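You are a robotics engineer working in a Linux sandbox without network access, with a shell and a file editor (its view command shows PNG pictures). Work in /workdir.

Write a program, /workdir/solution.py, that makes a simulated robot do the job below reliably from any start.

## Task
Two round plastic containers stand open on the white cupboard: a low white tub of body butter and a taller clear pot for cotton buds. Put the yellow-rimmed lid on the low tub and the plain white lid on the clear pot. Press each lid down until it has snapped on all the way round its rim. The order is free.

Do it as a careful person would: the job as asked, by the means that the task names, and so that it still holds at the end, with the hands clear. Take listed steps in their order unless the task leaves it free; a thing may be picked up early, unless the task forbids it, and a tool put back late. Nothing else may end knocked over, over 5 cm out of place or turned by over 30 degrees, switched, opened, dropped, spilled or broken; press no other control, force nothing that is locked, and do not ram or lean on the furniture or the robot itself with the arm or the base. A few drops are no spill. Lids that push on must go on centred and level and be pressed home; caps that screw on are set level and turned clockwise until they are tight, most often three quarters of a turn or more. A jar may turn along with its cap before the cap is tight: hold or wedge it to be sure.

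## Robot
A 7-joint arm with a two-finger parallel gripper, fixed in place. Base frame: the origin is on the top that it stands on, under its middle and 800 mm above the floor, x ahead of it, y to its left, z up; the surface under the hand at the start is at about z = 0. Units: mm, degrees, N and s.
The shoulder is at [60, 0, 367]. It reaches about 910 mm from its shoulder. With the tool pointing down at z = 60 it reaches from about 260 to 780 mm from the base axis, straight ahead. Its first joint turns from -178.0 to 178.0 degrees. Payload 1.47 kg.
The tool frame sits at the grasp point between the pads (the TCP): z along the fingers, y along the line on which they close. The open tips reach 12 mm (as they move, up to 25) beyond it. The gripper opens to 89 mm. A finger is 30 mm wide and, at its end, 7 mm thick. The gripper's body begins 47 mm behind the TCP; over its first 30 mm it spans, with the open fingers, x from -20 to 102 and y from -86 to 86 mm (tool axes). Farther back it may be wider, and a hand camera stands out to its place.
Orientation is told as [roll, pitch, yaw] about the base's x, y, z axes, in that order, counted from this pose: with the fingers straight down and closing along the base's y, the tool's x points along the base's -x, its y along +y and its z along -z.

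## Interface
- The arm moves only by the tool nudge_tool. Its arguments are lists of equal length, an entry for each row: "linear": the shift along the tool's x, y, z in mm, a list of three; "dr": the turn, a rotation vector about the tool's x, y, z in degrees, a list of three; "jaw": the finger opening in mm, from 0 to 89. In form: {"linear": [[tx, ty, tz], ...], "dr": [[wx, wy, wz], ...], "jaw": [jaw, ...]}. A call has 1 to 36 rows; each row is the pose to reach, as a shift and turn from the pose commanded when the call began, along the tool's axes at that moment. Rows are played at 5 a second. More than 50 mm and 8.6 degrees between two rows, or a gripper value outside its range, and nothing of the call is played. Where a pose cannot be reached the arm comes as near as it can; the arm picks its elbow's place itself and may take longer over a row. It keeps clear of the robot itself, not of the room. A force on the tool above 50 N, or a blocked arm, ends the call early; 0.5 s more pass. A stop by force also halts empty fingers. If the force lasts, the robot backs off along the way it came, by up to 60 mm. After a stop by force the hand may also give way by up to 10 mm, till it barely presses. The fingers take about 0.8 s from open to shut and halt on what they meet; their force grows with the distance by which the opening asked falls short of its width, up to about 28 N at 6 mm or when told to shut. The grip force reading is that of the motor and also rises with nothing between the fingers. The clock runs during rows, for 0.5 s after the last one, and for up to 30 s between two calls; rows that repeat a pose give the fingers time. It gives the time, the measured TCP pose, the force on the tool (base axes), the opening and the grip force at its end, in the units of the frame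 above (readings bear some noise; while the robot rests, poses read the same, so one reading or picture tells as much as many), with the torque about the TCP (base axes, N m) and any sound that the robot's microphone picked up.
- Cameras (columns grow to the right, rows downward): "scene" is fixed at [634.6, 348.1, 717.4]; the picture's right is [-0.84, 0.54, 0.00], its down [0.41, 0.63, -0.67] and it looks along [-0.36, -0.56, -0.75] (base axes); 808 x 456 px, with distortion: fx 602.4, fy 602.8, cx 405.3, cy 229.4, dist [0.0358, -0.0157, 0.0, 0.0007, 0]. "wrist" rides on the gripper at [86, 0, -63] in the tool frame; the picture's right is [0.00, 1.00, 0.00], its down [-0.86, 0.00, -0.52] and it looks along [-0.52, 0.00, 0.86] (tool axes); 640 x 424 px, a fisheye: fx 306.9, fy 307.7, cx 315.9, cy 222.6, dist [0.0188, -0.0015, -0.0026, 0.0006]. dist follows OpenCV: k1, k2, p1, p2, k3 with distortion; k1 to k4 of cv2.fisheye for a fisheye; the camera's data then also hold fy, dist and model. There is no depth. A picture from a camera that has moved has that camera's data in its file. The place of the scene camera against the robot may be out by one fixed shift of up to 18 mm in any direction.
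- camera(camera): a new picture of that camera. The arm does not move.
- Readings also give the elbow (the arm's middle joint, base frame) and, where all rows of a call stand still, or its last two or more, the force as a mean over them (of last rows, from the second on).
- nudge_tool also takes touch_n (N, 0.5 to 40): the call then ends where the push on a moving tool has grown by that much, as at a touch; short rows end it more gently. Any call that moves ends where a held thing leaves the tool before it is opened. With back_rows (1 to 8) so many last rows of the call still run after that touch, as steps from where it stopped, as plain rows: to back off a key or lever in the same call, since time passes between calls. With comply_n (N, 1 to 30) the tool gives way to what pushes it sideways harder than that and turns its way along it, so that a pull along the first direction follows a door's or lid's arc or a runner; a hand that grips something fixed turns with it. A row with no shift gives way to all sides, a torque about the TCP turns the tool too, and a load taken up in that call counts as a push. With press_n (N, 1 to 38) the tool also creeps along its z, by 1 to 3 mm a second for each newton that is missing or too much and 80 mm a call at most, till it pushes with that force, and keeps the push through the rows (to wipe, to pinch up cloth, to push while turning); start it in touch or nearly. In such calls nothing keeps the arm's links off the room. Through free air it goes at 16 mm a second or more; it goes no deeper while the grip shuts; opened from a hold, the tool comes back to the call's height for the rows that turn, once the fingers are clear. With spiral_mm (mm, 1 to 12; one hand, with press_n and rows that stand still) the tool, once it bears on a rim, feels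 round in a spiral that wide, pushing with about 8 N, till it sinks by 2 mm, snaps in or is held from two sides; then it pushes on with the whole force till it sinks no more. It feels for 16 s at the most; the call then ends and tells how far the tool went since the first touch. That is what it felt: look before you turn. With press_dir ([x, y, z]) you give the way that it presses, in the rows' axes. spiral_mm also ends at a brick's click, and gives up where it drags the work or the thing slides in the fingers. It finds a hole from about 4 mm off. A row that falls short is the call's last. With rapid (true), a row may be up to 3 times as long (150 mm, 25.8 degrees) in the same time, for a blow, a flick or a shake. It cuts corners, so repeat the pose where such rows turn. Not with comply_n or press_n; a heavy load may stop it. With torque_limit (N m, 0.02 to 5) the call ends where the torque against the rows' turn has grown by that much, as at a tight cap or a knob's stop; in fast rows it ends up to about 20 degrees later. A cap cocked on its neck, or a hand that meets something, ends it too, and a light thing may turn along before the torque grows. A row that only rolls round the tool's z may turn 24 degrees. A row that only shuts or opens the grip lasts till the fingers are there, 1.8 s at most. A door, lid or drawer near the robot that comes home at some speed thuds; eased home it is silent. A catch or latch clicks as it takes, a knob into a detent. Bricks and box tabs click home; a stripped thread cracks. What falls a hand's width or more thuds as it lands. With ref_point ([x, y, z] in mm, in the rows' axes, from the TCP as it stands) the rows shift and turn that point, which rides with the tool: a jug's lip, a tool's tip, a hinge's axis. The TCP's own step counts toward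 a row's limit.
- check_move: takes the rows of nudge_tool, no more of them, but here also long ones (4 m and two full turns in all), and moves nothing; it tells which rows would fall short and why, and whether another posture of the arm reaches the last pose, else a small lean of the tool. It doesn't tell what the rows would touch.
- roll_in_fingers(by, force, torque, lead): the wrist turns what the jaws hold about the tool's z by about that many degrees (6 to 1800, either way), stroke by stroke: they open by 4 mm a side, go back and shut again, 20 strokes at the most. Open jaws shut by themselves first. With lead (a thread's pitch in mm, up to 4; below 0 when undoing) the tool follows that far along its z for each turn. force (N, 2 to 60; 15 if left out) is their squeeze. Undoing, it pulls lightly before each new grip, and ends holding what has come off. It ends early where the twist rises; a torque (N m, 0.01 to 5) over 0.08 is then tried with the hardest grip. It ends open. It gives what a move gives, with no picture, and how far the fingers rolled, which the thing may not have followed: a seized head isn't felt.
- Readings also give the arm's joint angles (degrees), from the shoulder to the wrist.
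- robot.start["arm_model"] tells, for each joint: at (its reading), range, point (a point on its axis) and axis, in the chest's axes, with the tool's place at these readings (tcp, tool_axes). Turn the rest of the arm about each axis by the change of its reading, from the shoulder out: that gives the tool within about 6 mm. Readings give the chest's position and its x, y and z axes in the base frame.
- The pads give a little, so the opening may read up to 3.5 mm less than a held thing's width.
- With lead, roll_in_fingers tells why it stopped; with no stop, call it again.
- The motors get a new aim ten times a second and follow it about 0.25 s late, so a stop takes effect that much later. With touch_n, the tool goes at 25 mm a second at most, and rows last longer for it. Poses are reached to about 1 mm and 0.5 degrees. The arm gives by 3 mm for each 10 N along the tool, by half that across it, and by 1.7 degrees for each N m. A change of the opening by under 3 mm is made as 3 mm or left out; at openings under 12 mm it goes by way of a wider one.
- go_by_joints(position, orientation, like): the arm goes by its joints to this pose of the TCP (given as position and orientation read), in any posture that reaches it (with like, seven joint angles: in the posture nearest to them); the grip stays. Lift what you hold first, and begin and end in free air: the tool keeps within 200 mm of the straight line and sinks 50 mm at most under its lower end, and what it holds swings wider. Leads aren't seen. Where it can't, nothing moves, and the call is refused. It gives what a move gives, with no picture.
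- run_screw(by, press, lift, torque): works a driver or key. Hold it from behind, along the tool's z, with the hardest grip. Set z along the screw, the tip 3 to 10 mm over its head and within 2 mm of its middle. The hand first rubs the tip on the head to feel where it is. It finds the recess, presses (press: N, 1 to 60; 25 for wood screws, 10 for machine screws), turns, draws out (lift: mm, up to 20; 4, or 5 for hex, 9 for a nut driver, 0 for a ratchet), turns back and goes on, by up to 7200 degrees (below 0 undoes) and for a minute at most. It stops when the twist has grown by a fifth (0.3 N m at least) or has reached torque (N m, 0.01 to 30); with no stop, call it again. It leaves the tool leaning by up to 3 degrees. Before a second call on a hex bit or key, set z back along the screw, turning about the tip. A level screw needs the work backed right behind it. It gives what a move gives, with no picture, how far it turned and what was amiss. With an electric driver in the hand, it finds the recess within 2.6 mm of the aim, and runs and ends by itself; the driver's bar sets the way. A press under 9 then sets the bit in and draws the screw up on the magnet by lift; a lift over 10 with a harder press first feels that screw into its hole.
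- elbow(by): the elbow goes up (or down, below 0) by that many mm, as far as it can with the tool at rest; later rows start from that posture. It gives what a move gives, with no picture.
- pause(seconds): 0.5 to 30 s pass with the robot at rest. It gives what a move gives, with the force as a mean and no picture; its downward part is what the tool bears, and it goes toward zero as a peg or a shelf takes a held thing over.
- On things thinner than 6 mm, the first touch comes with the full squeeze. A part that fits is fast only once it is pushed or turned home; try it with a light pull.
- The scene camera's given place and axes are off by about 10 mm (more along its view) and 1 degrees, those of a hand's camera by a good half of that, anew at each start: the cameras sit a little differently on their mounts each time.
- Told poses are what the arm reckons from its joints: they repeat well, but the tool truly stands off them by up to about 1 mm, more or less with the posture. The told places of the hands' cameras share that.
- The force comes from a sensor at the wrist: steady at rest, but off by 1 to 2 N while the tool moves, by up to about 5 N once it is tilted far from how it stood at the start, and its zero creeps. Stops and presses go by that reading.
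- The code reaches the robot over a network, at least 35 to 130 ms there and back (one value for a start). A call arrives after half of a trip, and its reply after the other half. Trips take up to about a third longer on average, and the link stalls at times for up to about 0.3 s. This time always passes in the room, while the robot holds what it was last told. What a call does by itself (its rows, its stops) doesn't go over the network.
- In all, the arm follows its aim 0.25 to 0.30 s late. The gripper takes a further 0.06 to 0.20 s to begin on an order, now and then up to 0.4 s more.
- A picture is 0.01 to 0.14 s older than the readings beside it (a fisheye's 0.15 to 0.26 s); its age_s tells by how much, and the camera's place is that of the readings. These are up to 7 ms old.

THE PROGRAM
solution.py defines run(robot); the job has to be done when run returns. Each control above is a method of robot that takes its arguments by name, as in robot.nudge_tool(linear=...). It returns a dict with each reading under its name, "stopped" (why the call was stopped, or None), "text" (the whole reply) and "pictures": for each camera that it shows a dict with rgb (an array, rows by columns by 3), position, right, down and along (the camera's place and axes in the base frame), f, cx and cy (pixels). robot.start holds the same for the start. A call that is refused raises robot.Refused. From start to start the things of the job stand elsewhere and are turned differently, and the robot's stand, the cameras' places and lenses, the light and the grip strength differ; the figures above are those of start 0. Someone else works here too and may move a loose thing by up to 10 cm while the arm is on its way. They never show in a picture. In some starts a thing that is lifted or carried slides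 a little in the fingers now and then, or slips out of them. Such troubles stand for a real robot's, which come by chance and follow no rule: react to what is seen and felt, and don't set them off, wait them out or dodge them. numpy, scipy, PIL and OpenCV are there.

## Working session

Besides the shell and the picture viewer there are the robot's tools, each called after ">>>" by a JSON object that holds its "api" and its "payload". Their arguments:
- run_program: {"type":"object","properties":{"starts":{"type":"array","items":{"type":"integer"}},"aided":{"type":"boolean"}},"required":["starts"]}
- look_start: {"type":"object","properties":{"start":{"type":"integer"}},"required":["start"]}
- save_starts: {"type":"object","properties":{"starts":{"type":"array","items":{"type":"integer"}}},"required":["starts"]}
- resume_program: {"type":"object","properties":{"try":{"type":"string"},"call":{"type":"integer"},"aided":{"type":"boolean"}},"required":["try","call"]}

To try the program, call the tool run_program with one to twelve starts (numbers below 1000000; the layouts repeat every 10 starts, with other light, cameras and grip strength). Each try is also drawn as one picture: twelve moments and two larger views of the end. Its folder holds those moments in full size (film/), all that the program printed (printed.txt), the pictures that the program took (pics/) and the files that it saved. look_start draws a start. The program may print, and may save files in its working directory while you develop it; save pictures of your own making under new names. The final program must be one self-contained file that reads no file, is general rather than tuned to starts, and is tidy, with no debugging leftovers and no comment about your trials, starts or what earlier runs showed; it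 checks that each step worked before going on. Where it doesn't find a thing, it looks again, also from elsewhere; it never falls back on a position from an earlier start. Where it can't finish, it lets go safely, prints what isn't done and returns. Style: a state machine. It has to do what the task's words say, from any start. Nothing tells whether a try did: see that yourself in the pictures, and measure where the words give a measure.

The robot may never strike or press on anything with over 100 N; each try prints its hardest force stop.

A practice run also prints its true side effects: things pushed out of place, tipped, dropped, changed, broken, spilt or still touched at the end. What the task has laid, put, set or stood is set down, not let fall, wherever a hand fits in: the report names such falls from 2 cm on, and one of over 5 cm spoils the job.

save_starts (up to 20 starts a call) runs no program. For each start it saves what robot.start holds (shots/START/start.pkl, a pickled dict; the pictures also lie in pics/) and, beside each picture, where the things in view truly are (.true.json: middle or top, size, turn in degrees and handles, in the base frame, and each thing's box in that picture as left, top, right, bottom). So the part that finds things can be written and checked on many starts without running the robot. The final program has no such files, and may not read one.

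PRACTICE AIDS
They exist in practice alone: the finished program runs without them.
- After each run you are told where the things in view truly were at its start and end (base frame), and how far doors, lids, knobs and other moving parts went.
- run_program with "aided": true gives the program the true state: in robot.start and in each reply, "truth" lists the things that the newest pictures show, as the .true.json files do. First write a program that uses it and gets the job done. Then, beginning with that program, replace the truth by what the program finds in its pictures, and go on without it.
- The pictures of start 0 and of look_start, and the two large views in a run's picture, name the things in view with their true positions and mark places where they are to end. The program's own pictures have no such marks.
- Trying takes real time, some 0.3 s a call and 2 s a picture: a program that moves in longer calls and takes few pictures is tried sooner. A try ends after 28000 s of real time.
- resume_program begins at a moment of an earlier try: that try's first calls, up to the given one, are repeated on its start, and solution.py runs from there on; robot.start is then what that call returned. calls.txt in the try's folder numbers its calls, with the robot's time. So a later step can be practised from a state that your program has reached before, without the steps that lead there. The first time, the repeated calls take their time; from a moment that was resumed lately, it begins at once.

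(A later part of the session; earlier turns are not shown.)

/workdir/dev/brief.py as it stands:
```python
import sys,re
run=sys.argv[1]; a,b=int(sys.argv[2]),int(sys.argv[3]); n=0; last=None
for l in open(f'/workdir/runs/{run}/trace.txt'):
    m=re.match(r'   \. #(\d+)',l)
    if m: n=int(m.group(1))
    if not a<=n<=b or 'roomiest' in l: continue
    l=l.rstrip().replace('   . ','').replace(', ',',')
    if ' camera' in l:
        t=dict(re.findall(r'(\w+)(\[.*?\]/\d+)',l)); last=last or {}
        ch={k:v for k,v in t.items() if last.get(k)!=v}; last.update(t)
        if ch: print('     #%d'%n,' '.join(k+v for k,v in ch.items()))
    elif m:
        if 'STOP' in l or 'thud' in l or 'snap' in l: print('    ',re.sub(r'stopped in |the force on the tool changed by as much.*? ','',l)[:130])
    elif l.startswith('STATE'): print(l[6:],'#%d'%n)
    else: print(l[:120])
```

>>> {"api": "run_program", "payload": {"starts": [2016,2051,2038,2034,2053,2006,2057,2019,2045,2020], "aided": true}}

```text
start 2016: the program ran to its end; ended at 227 s after 143 calls; force stops 0; side effects: none; picture: runs/033_start2016/film.png
truly, at the start (base frame, mm): body butter jar middle [619.0, 102.0, 25.0], turned -78.0 degrees; cotton bud pot middle [644.0, 2.0, 46.0], turned 122.0 degrees; cotton bud pot cap middle [450.0, 50.0, 6.0], turned 180.0 degrees; cotton bud middle [623.0, 10.0, 40.0], turned -112.0 degrees; cotton bud middle [622.0, -4.0, 40.0], turned -76.0 degrees; cotton bud middle [632.0, 21.0, 40.0], turned -148.0 degrees; cotton bud middle [629.0, -16.0, 40.0], turned -40.0 degrees; lid middle [450.0, -100.0, 5.0], turned 180.0 degrees; cotton bud middle [646.0, 25.0, 40.0], turned 176.0 degrees; cotton bud middle [642.0, -21.0, 40.0], turned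 -4.0 degrees; cotton bud middle [659.0, 19.0, 40.0], turned 140.0 degrees; cotton bud middle [656.0, -18.0, 40.0], turned 32.0 degrees; cotton bud middle [666.0, 7.0, 40.0], turned 104.0 degrees; cotton bud middle [665.0, -7.0, 40.0], turned 68.0 degrees
truly, at the end (base frame, mm): body butter jar middle [619.0, 98.0, 25.0], turned -77.0 degrees; cotton bud pot middle [642.0, -3.0, 46.0], turned 122.0 degrees; cotton bud pot cap middle [642.0, -3.0, 88.0], turned -180.0 degrees; cotton bud middle [655.0, -22.0, 39.0], turned 32.0 degrees; cotton bud middle [664.0, 3.0, 40.0], turned 104.0 degrees; cotton bud middle [664.0, -9.0, 39.0], turned 68.0 degrees; cotton bud middle [639.0, -26.0, 39.0], turned -4.0 degrees; cotton bud middle [658.0, 13.0, 39.0], turned 140.0 degrees; cotton bud middle [645.0, 20.0, 39.0], turned 176.0 degrees; cotton bud middle [626.0, -19.0, 39.0], turned -40.0 degrees; cotton bud middle [629.0, 16.0, 39.0], turned -148.0 degrees; cotton bud middle [620.0, 3.0, 39.0], turned -112.0 degrees; lid middle [619.0, 98.0, 48.0], turned 180.0 degrees; oil warmer switch middle [924.0, 2.0, -10.0], turned to -12.0 degrees (shut -12.0, open 12.0); warming cup middle [947.0, 136.0, -20.0], turned 60.0 degrees; oil warmer middle [960.0, -54.0, -30.0], turned 180.0 degrees
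truly, parts that move: oil warmer switch turns from -12 (shut) to 12 (open) degrees: -12 at the start, -12 to -12 on the way, -12 at the end; left cupboard door turns from 0 (shut) to 108 (open) degrees: 0 at the start, 0 to 0 on the way, 0 at the end
orie surv pick aim seat rele insp pres insp surv pick aim seat aim seat rele insp pres insp | rail 57 | t 226.8
Done: the yellow-rimmed lid snapped on the low tub.
Done: the white lid snapped on the clear pot.

start 2051: the program ran to its end; ended at 224 s after 143 calls; force stops 0; side effects: none; picture: runs/033_start2051/film.png
truly, at the start (base frame, mm): body butter jar middle [643.0, -125.0, 25.0], turned -161.0 degrees; cotton bud pot middle [554.0, -22.0, 46.0], turned -167.0 degrees; cotton bud middle [533.0, -13.0, 40.0], turned -113.0 degrees; cotton bud middle [532.0, -27.0, 40.0], turned -77.0 degrees; cotton bud middle [542.0, -3.0, 40.0], turned -149.0 degrees; cotton bud middle [539.0, -39.0, 40.0], turned -41.0 degrees; cotton bud middle [556.0, 1.0, 40.0], turned 175.0 degrees; cotton bud middle [552.0, -45.0, 40.0], turned -5.0 degrees; cotton bud middle [569.0, -5.0, 40.0], turned 139.0 degrees; cotton bud middle [566.0, -42.0, 40.0], turned 31.0 degrees; cotton bud middle [576.0, -17.0, 40.0], turned 103.0 degrees; cotton bud middle [575.0, -31.0, 40.0], turned 67.0 degrees; cotton bud pot cap middle [450.0, 0.0, 6.0], turned 180.0 degrees; lid middle [450.0, -150.0, 5.0], turned 180.0 degrees
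truly, at the end (base frame, mm): body butter jar middle [644.0, -128.0, 25.0], turned -161.0 degrees; cotton bud pot middle [553.0, -29.0, 46.0], turned -168.0 degrees; cotton bud pot cap middle [553.0, -29.0, 88.0], turned -120.0 degrees; cotton bud middle [568.0, -12.0, 40.0], turned 138.0 degrees; cotton bud middle [575.0, -25.0, 40.0], turned 102.0 degrees; cotton bud middle [555.0, -6.0, 40.0], turned 174.0 degrees; cotton bud middle [574.0, -38.0, 40.0], turned 66.0 degrees; cotton bud middle [541.0, -9.0, 40.0], turned -150.0 degrees; cotton bud middle [564.0, -49.0, 40.0], turned 30.0 degrees; cotton bud middle [532.0, -19.0, 40.0], turned -114.0 degrees; cotton bud middle [530.0, -33.0, 40.0], turned -78.0 degrees; cotton bud middle [537.0, -45.0, 40.0], turned -43.0 degrees; lid middle [644.0, -128.0, 48.0], turned -175.0 degrees; oil warmer switch middle [924.0, -48.0, -10.0], turned to -12.0 degrees (shut -12.0, open 12.0); warming cup middle [947.0, 86.0, -20.0], turned 60.0 degrees; hair oil bottle middle [900.0, 200.0, 4.0], turned 180.0 degrees
truly, parts that move: oil warmer switch turns from -12 (shut) to 12 (open) degrees: -12 at the start, -12 to -12 on the way, -12 at the end; left cupboard door turns from 0 (shut) to 108 (open) degrees: 0 at the start, 0 to 0 on the way, 0 at the end
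orie surv pick aim seat rele insp pres insp surv pick aim seat aim seat rele insp pres insp | rail 76 | t 223.7
Done: the yellow-rimmed lid snapped on the low tub.
Done: the white lid snapped on the clear pot.

start 2038: the program ran to its end; ended at 228 s after 133 calls; force stops 0; side effects: none; picture: runs/033_start2038/film.png
truly, at the start (base frame, mm): body butter jar middle [579.0, -166.0, 25.0], turned 102.0 degrees; cotton bud pot middle [496.0, 62.0, 46.0], turned -95.0 degrees; lid middle [400.0, -150.0, 5.0], turned 180.0 degrees; cotton bud middle [494.0, 39.0, 40.0], turned -5.0 degrees; cotton bud middle [481.0, 44.0, 40.0], turned -41.0 degrees; cotton bud middle [508.0, 42.0, 40.0], turned 31.0 degrees; cotton bud middle [474.0, 57.0, 40.0], turned -77.0 degrees; cotton bud pot cap middle [400.0, 0.0, 6.0], turned 180.0 degrees; cotton bud middle [517.0, 53.0, 40.0], turned 67.0 degrees; cotton bud middle [475.0, 71.0, 40.0], turned -113.0 degrees; cotton bud middle [518.0, 67.0, 40.0], turned 103.0 degrees; cotton bud middle [484.0, 81.0, 40.0], turned -149.0 degrees; cotton bud middle [511.0, 79.0, 40.0], turned 139.0 degrees; cotton bud middle [498.0, 85.0, 40.0], turned 175.0 degrees
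truly, at the end (base frame, mm): body butter jar middle [579.0, -170.0, 25.0], turned 103.0 degrees; cotton bud pot middle [496.0, 58.0, 46.0], turned -95.0 degrees; cotton bud pot cap middle [496.0, 58.0, 88.0], turned -165.0 degrees; cotton bud middle [508.0, 38.0, 40.0], turned 31.0 degrees; cotton bud middle [495.0, 35.0, 40.0], turned -5.0 degrees; cotton bud middle [517.0, 49.0, 40.0], turned 67.0 degrees; cotton bud middle [482.0, 40.0, 40.0], turned -41.0 degrees; cotton bud middle [518.0, 63.0, 40.0], turned 103.0 degrees; cotton bud middle [474.0, 53.0, 40.0], turned -77.0 degrees; cotton bud middle [511.0, 76.0, 40.0], turned 139.0 degrees; cotton bud middle [475.0, 68.0, 40.0], turned -113.0 degrees; cotton bud middle [497.0, 81.0, 40.0], turned 175.0 degrees; cotton bud middle [484.0, 78.0, 40.0], turned -149.0 degrees; lid middle [579.0, -170.0, 48.0], turned -174.0 degrees; hair oil bottle middle [850.0, 200.0, 4.0], turned 180.0 degrees; oil warmer switch middle [874.0, -48.0, -10.0], turned to -12.0 degrees (shut -12.0, open 12.0)
truly, parts that move: oil warmer switch turns from -12 (shut) to 12 (open) degrees: -12 at the start, -12 to -12 on the way, -12 at the end; left cupboard door turns from 0 (shut) to 108 (open) degrees: 0 at the start, 0 to 0 on the way, 0 at the end
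orie surv pick aim seat rele insp pres insp surv pick aim seat rele insp pres insp | rail 41 | t 227.8
Done: the yellow-rimmed lid snapped on the low tub.
Done: the white lid snapped on the clear pot.

start 2034: the program ran to its end; ended at 211 s after 133 calls; force stops 0; side effects: none; picture: runs/033_start2034/film.png
truly, at the start (base frame, mm): body butter jar middle [583.0, -44.0, 25.0], turned 146.0 degrees; cotton bud pot middle [345.0, -5.0, 46.0], turned 50.0 degrees; cotton bud middle [366.0, -14.0, 40.0], turned 68.0 degrees; cotton bud middle [357.0, -25.0, 40.0], turned 32.0 degrees; cotton bud middle [367.0, 0.0, 40.0], turned 104.0 degrees; cotton bud middle [343.0, -28.0, 40.0], turned -4.0 degrees; cotton bud middle [360.0, 12.0, 40.0], turned 140.0 degrees; cotton bud middle [330.0, -23.0, 40.0], turned -40.0 degrees; lid middle [450.0, -150.0, 5.0], turned 180.0 degrees; cotton bud middle [347.0, 18.0, 40.0], turned 176.0 degrees; cotton bud middle [323.0, -11.0, 40.0], turned -76.0 degrees; cotton bud pot cap middle [450.0, 0.0, 6.0], turned 180.0 degrees; cotton bud middle [333.0, 14.0, 40.0], turned -148.0 degrees; cotton bud middle [324.0, 4.0, 40.0], turned -112.0 degrees
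truly, at the end (base frame, mm): body butter jar middle [584.0, -48.0, 25.0], turned 146.0 degrees; cotton bud pot middle [345.0, -8.0, 46.0], turned 49.0 degrees; cotton bud pot cap middle [345.0, -8.0, 88.0], turned -125.0 degrees; cotton bud middle [367.0, -3.0, 40.0], turned 103.0 degrees; cotton bud middle [360.0, 9.0, 40.0], turned 139.0 degrees; cotton bud middle [366.0, -17.0, 40.0], turned 67.0 degrees; cotton bud middle [346.0, 15.0, 40.0], turned 175.0 degrees; cotton bud middle [356.0, -28.0, 40.0], turned 31.0 degrees; cotton bud middle [343.0, -31.0, 40.0], turned -5.0 degrees; cotton bud middle [323.0, -14.0, 40.0], turned -77.0 degrees; lid middle [584.0, -48.0, 48.0], turned -175.0 degrees
truly, parts that move: oil warmer switch turns from -12 (shut) to 12 (open) degrees: -12 at the start, -12 to -12 on the way, -12 at the end; left cupboard door turns from 0 (shut) to 108 (open) degrees: 0 at the start, 0 to 0 on the way, 0 at the end
orie surv pick aim seat rele insp pres insp surv pick aim seat rele insp pres insp | rail 60 | t 210.7
Done: the yellow-rimmed lid snapped on the low tub.
Done: the white lid snapped on the clear pot.

start 2053: the program ran to its end; ended at 210 s after 133 calls; force stops 0; side effects: none; picture: runs/033_start2053/film.png
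truly, at the start (base frame, mm): body butter jar middle [361.0, -88.0, 25.0], turned -107.0 degrees; cotton bud pot middle [602.0, -115.0, 46.0], turned 93.0 degrees; lid middle [450.0, -150.0, 5.0], turned 180.0 degrees; cotton bud middle [581.0, -124.0, 40.0], turned -69.0 degrees; cotton bud middle [580.0, -109.0, 40.0], turned -105.0 degrees; cotton bud middle [590.0, -134.0, 40.0], turned -33.0 degrees; cotton bud middle [588.0, -98.0, 40.0], turned -141.0 degrees; cotton bud middle [603.0, -138.0, 40.0], turned 3.0 degrees; cotton bud middle [601.0, -92.0, 40.0], turned -177.0 degrees; cotton bud middle [616.0, -133.0, 40.0], turned 39.0 degrees; cotton bud middle [614.0, -96.0, 40.0], turned 147.0 degrees; cotton bud middle [624.0, -121.0, 40.0], turned 75.0 degrees; cotton bud pot cap middle [450.0, 0.0, 6.0], turned 180.0 degrees; cotton bud middle [623.0, -107.0, 40.0], turned 111.0 degrees
truly, at the end (base frame, mm): body butter jar middle [362.0, -92.0, 25.0], turned -107.0 degrees; cotton bud pot middle [603.0, -118.0, 46.0], turned 92.0 degrees; cotton bud pot cap middle [603.0, -118.0, 88.0], turned 180.0 degrees; cotton bud middle [589.0, -100.0, 40.0], turned -142.0 degrees; lid middle [362.0, -92.0, 48.0], turned -100.0 degrees; oil warmer switch middle [924.0, -48.0, -10.0], turned to -12.0 degrees (shut -12.0, open 12.0); oil warmer plug middle [950.0, -288.0, 65.0], turned 180.0 degrees; oil warmer middle [960.0, -104.0, -30.0], turned 180.0 degrees; oil warmer cord middle [953.0, -250.0, -25.0]; warming cup middle [947.0, 86.0, -20.0], turned 60.0 degrees
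truly, parts that move: left cupboard door turns from 0 (shut) to 108 (open) degrees: 0 at the start, 0 to 0 on the way, 0 at the end; oil warmer switch turns from -12 (shut) to 12 (open) degrees: -12 at the start, -12 to -12 on the way, -12 at the end
orie surv pick aim seat rele insp pres insp surv pick aim seat rele insp pres insp | rail 52 | t 210.3
Done: the yellow-rimmed lid snapped on the low tub.
Done: the white lid snapped on the clear pot.

start 2006: the program ran to its end; ended at 227 s after 134 calls; force stops 0; side effects: none; picture: runs/033_start2006/film.png
truly, at the start (base frame, mm): body butter jar middle [619.0, 102.0, 25.0], turned -78.0 degrees; cotton bud pot middle [644.0, 2.0, 46.0], turned 122.0 degrees; lid middle [450.0, -100.0, 5.0], turned 180.0 degrees; cotton bud pot cap middle [450.0, 50.0, 6.0], turned 180.0 degrees; cotton bud middle [622.0, -4.0, 40.0], turned -76.0 degrees; cotton bud middle [629.0, -16.0, 40.0], turned -40.0 degrees; cotton bud middle [623.0, 10.0, 40.0], turned -112.0 degrees; cotton bud middle [642.0, -21.0, 40.0], turned -4.0 degrees; cotton bud middle [632.0, 21.0, 40.0], turned -148.0 degrees
truly, at the end (base frame, mm): body butter jar middle [620.0, 98.0, 25.0], turned -78.0 degrees; cotton bud pot middle [645.0, 0.0, 46.0], turned 123.0 degrees; cotton bud pot cap middle [645.0, 0.0, 88.0], turned -180.0 degrees; cotton bud middle [658.0, -19.0, 40.0], turned 33.0 degrees; cotton bud middle [666.0, -8.0, 40.0], turned 69.0 degrees; cotton bud middle [632.0, 19.0, 40.0], turned -147.0 degrees; cotton bud middle [667.0, 6.0, 40.0], turned 105.0 degrees; cotton bud middle [646.0, 23.0, 40.0], turned 177.0 degrees; cotton bud middle [659.0, 18.0, 40.0], turned 141.0 degrees; lid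 middle [620.0, 98.0, 48.0], turned 173.0 degrees; oil warmer switch middle [924.0, 2.0, -10.0], turned to -12.0 degrees (shut -12.0, open 12.0); warming cup middle [947.0, 136.0, -20.0], turned 60.0 degrees; oil warmer middle [960.0, -54.0, -30.0], turned 180.0 degrees; oil warmer plug middle [950.0, -238.0, 65.0], turned 180.0 degrees; hair oil bottle middle [900.0, 250.0, 4.0], turned 180.0 degrees; oil warmer cord middle [953.0, -200.0, -25.0]
truly, parts that move: oil warmer switch turns from -12 (shut) to 12 (open) degrees: -12 at the start, -12 to -12 on the way, -12 at the end; left cupboard door turns from 0 (shut) to 108 (open) degrees: 0 at the start, 0 to 0 on the way, 0 at the end
orie surv pick aim seat rele insp pres insp surv pick aim seat rele insp pres insp | rail 57 | t 226.9
Done: the yellow-rimmed lid snapped on the low tub.
Done: the white lid snapped on the clear pot.

start 2057: the program ran to its end; ended at 240 s after 143 calls; force stops 0; side effects: none; picture: runs/033_start2057/film.png
truly, at the start (base frame, mm): body butter jar middle [585.0, -226.0, 25.0], turned -44.0 degrees; cotton bud pot middle [612.0, 69.0, 46.0], turned 24.0 degrees; lid middle [450.0, -150.0, 5.0], turned 180.0 degrees; cotton bud pot cap middle [450.0, 0.0, 6.0], turned 180.0 degrees
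truly, at the end (base frame, mm): body butter jar middle [585.0, -232.0, 25.0], turned -44.0 degrees; cotton bud pot middle [613.0, 66.0, 46.0], turned 24.0 degrees; cotton bud pot cap middle [613.0, 66.0, 88.0], turned -180.0 degrees; cotton bud middle [616.0, 43.0, 40.0], turned 6.0 degrees; cotton bud middle [630.0, 51.0, 39.0], turned 42.0 degrees; cotton bud middle [636.0, 63.0, 39.0], turned 78.0 degrees; cotton bud middle [599.0, 48.0, 39.0], turned -30.0 degrees; cotton bud middle [634.0, 74.0, 40.0], turned 114.0 degrees; cotton bud middle [591.0, 59.0, 39.0], turned -66.0 degrees; cotton bud middle [626.0, 85.0, 39.0], turned 150.0 degrees; cotton bud middle [590.0, 68.0, 39.0], turned -102.0 degrees; cotton bud middle [611.0, 89.0, 40.0], turned -174.0 degrees; cotton bud middle [596.0, 81.0, 39.0], turned -138.0 degrees; lid middle [585.0, -232.0, 48.0], turned 173.0 degrees; hair oil bottle middle [900.0, 200.0, 4.0], turned 180.0 degrees; oil warmer switch middle [924.0, -48.0, -10.0], turned to -12.0 degrees (shut -12.0, open 12.0)
truly, parts that move: left cupboard door turns from 0 (shut) to 108 (open) degrees: 0 at the start, 0 to 0 on the way, 0 at the end; oil warmer switch turns from -12 (shut) to 12 (open) degrees: -12 at the start, -12 to -12 on the way, -12 at the end
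orie surv pick aim seat rele insp pres insp surv pick aim seat aim seat rele insp pres insp | rail 69 | t 239.4
Done: the yellow-rimmed lid snapped on the low tub.
Done: the white lid snapped on the clear pot.

start 2019: the program ran to its end; ended at 224 s after 133 calls; force stops 0; side effects: none; picture: runs/033_start2019/film.png
truly, at the start (base frame, mm): body butter jar middle [548.0, -118.0, 25.0], turned 174.0 degrees; cotton bud pot middle [507.0, 31.0, 46.0], turned 85.0 degrees; lid middle [400.0, -150.0, 5.0], turned -180.0 degrees; cotton bud pot cap middle [400.0, 0.0, 6.0], turned -180.0 degrees; cotton bud middle [492.0, 14.0, 40.0], turned -41.0 degrees; cotton bud middle [505.0, 8.0, 40.0], turned -5.0 degrees; cotton bud middle [485.0, 26.0, 40.0], turned -77.0 degrees; cotton bud middle [519.0, 11.0, 40.0], turned 31.0 degrees; cotton bud middle [486.0, 40.0, 40.0], turned -113.0 degrees; cotton bud middle [528.0, 22.0, 40.0], turned 67.0 degrees; cotton bud middle [495.0, 51.0, 40.0], turned -149.0 degrees; cotton bud middle [529.0, 36.0, 40.0], turned 103.0 degrees; cotton bud middle [509.0, 54.0, 40.0], turned 175.0 degrees; cotton bud middle [522.0, 48.0, 40.0], turned 139.0 degrees
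truly, at the end (base frame, mm): body butter jar middle [548.0, -121.0, 25.0], turned 173.0 degrees; cotton bud pot middle [508.0, 28.0, 46.0], turned 86.0 degrees; cotton bud pot cap middle [508.0, 28.0, 88.0], turned -145.0 degrees; cotton bud middle [506.0, 5.0, 40.0], turned -4.0 degrees; cotton bud middle [520.0, 9.0, 40.0], turned 32.0 degrees; cotton bud middle [529.0, 19.0, 40.0], turned 68.0 degrees; cotton bud middle [522.0, 46.0, 40.0], turned 140.0 degrees; cotton bud middle [530.0, 34.0, 40.0], turned 104.0 degrees; lid middle [548.0, -121.0, 48.0], turned 170.0 degrees; oil warmer switch middle [874.0, -48.0, -10.0], turned to -12.0 degrees (shut -12.0, open 12.0); hair oil bottle middle [850.0, 200.0, 4.0], turned -180.0 degrees; warming cup middle [897.0, 86.0, -20.0], turned 60.0 degrees
truly, parts that move: oil warmer switch turns from -12 (shut) to 12 (open) degrees: -12 at the start, -12 to -12 on the way, -12 at the end; left cupboard door turns from 0 (shut) to 108 (open) degrees: 0 at the start, 0 to 0 on the way, 0 at the end
orie surv pick aim seat rele insp pres insp surv pick aim seat rele insp pres insp | rail 40 | t 223.8
Done: the yellow-rimmed lid snapped on the low tub.
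Done: the white lid snapped on the clear pot.

start 2045: the program ran to its end; ended at 301 s after 175 calls; force stops 0; side effects: none; picture: runs/033_start2045/film.png
truly, at the start (base frame, mm): body butter jar middle [552.0, 318.0, 25.0], turned 97.0 degrees; cotton bud pot middle [362.0, 447.0, 46.0], turned 31.0 degrees; cotton bud middle [339.0, 449.0, 40.0], turned -95.0 degrees; cotton bud middle [342.0, 435.0, 40.0], turned -59.0 degrees; cotton bud middle [345.0, 462.0, 40.0], turned -131.0 degrees; cotton bud middle [353.0, 426.0, 40.0], turned -23.0 degrees; cotton bud middle [367.0, 425.0, 40.0], turned 13.0 degrees; cotton bud middle [371.0, 468.0, 40.0], turned 157.0 degrees; cotton bud middle [379.0, 432.0, 40.0], turned 49.0 degrees; cotton bud pot cap middle [318.0, 318.0, 6.0], turned -135.0 degrees; cotton bud middle [381.0, 459.0, 40.0], turned 121.0 degrees; cotton bud middle [385.0, 445.0, 40.0], turned 85.0 degrees
truly, at the end (base frame, mm): body butter jar middle [555.0, 315.0, 25.0], turned 97.0 degrees; cotton bud pot middle [367.0, 442.0, 46.0], turned 33.0 degrees; cotton bud pot cap middle [367.0, 442.0, 88.0], turned -124.0 degrees; cotton bud middle [362.0, 464.0, 40.0], turned -165.0 degrees; lid middle [555.0, 315.0, 48.0], turned -135.0 degrees; hair oil bottle middle [495.0, 778.0, 4.0], turned -135.0 degrees; oil warmer switch middle [687.0, 620.0, -10.0], turned to -12.0 degrees (shut -12.0, open 12.0); warming cup middle [609.0, 731.0, -20.0], turned 105.0 degrees
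truly, parts that move: oil warmer switch turns from -12 (shut) to 12 (open) degrees: -12 at the start, -12 to -12 on the way, -12 at the end; left cupboard door turns from 0 (shut) to 108 (open) degrees: 0 at the start, 0 to 0 on the way, 0 at the end
orie surv pick aim seat rele insp pres insp surv pick aim seat aim put_ surv pick aim seat rele insp pres insp | rail 61 | t 300.9
Done: the yellow-rimmed lid snapped on the low tub.
Done: the white lid snapped on the clear pot.

start 2020: the program ran to its end; ended at 218 s after 133 calls; force stops 0; side effects: none; picture: runs/033_start2020/film.png
truly, at the start (base frame, mm): body butter jar middle [288.0, -161.0, 25.0], turned 89.0 degrees; cotton bud pot middle [579.0, -121.0, 46.0], turned -78.0 degrees; cotton bud pot cap middle [400.0, 0.0, 6.0], turned 180.0 degrees; cotton bud middle [574.0, -99.0, 40.0], turned -168.0 degrees; cotton bud middle [562.0, -106.0, 40.0], turned -132.0 degrees; cotton bud middle [588.0, -100.0, 40.0], turned 156.0 degrees; cotton bud middle [556.0, -119.0, 40.0], turned -96.0 degrees; cotton bud middle [599.0, -110.0, 40.0], turned 120.0 degrees; cotton bud middle [559.0, -133.0, 40.0], turned -60.0 degrees; cotton bud middle [602.0, -124.0, 40.0], turned 84.0 degrees; hair oil bottle cap middle [850.0, 200.0, 52.0], turned 180.0 degrees; cotton bud middle [570.0, -142.0, 40.0], turned -24.0 degrees; cotton bud middle [596.0, -136.0, 40.0], turned 48.0 degrees; cotton bud middle [584.0, -144.0, 40.0], turned 12.0 degrees
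truly, at the end (base frame, mm): body butter jar middle [287.0, -163.0, 25.0], turned 88.0 degrees; cotton bud pot middle [579.0, -125.0, 46.0], turned -76.0 degrees; cotton bud pot cap middle [579.0, -125.0, 88.0], turned -180.0 degrees; cotton bud middle [585.0, -147.0, 40.0], turned 14.0 degrees; cotton bud middle [571.0, -146.0, 40.0], turned -22.0 degrees; cotton bud middle [602.0, -126.0, 40.0], turned 86.0 degrees; cotton bud middle [598.0, -112.0, 40.0], turned 122.0 degrees; cotton bud middle [556.0, -123.0, 40.0], turned -94.0 degrees; cotton bud middle [587.0, -103.0, 40.0], turned 158.0 degrees; cotton bud middle [562.0, -110.0, 40.0], turned -130.0 degrees; cotton bud middle [574.0, -102.0, 40.0], turned -166.0 degrees; lid middle [287.0, -163.0, 48.0], turned -140.0 degrees; oil warmer switch middle [874.0, -48.0, -10.0], turned to -12.0 degrees (shut -12.0, open 12.0); oil warmer plug middle [900.0, -288.0, 65.0], turned 180.0 degrees; oil warmer middle [910.0, -104.0, -30.0], turned 180.0 degrees; oil warmer cord middle [903.0, -250.0, -25.0]
truly, parts that move: left cupboard door turns from 0 (shut) to 108 (open) degrees: 0 at the start, 0 to 0 on the way, 0 at the end; oil warmer switch turns from -12 (shut) to 12 (open) degrees: -12 at the start, -12 to -12 on the way, -12 at the end
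orie surv pick aim seat rele insp pres insp surv pick aim seat rele insp pres insp | rail 15 | t 218.1
Done: the yellow-rimmed lid snapped on the low tub.
Done: the white lid snapped on the clear pot.
```

```bash
cd /workdir && cp dev/main.py solution.py; grep -c REFUSED runs/033_*/trace.txt | tr '\n' ' ' | sed 's/runs.033_start//g; s/.trace.txt//g'; echo; python - <<'EOF'
L=open('/workdir/runs/033_start2045/trace.txt').read().split('STATE ')
for i,b in enumerate(L[:-1]):
    if b.startswith('seat') and not L[i+1].startswith('release'):
        print('\n'.join(l[:150].replace('   . ','') for l in (L[i-1].splitlines()[-3:]+b.splitlines()[1:]+L[i+1].splitlines()[-4:])))
EOF
python dev/brief.py 033_start2045 100 120 | grep put_down -A3 | head -5 | cut -c1-130
```

```text
2006:0 2016:0 2019:0 2020:0 2034:0 2038:0 2045:0 2051:0 2053:0 2057:0 
#98 camera jar[555, 315, 25]/0 pot[362, 447, 46]/0 cap[362, 447, 125]/0 lid[555, 315, 48]/0
   see_held_lid True grip [-0.3  0.9 19.2  0.2 -0.2] at [362.  447.6 119. ] tilt 0.2 sup 0.89
   locate clear pot [361.6 447.8   0. ] sup 0.87
#99 descend   t159 [355.0, 453.0, 125.3] [0.2, -11.7, -44.6] F [0.4, 0.0, -0.3] w 73.9   tw-4 rail127
#100 seat      t164 [363.7, 444.7, 105.0] [0.0, 0.3, -44.5] F [0.1, 0.0, 1.2] w 73.9   tw4 rail88
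#101 feel_down t165 [363.7, 444.8, 105.1] [0.0, 0.2, -44.5] F [0.2, 0.0, 1.2] w 73.9 STOP stopped in row 5: the force on the tool changed by as m
#102 camera jar[555, 315, 25]/0 pot[365, 445, 46]/0 cap[364, 445, 92]/6 lid[555, 315, 48]/0
   see_held_lid True grip [-0.3  1.2 19.3  0.2 -6.6] at [364.7 445.5  85.8] tilt 6.4 sup 0.83
#103 rise      t167 [362.8, 445.1, 134.6] [0.0, 0.1, -44.5] F [0.0, -0.1, -0.1] w 73.9   tw4 rail91
aim
put_down #103
     #108 feel_down t185 [390.0,247.1,19.5] [0.1,0.0,-44.4] F [0.2,-0.1,0.5] w 73.9 STOP row 34:   tw-10 rail66
survey #109
     #113 pot[365,444,46]/0 cap[390,248,6]/0
```

```bash
cd /workdir && cmp dev/main.py solution.py && cp dev/main.py dev/main_v7.py && awk 'length>120' solution.py | wc -l && grep -n -i "open(\|pickle\|truth\|trial\b\|debug\|start [0-9]" solution.py
```

```text
0
427:        def misfit(trial):
428:            apply(trial)
431:            return np.concatenate(parts + [0.3 * trial / spread])
```

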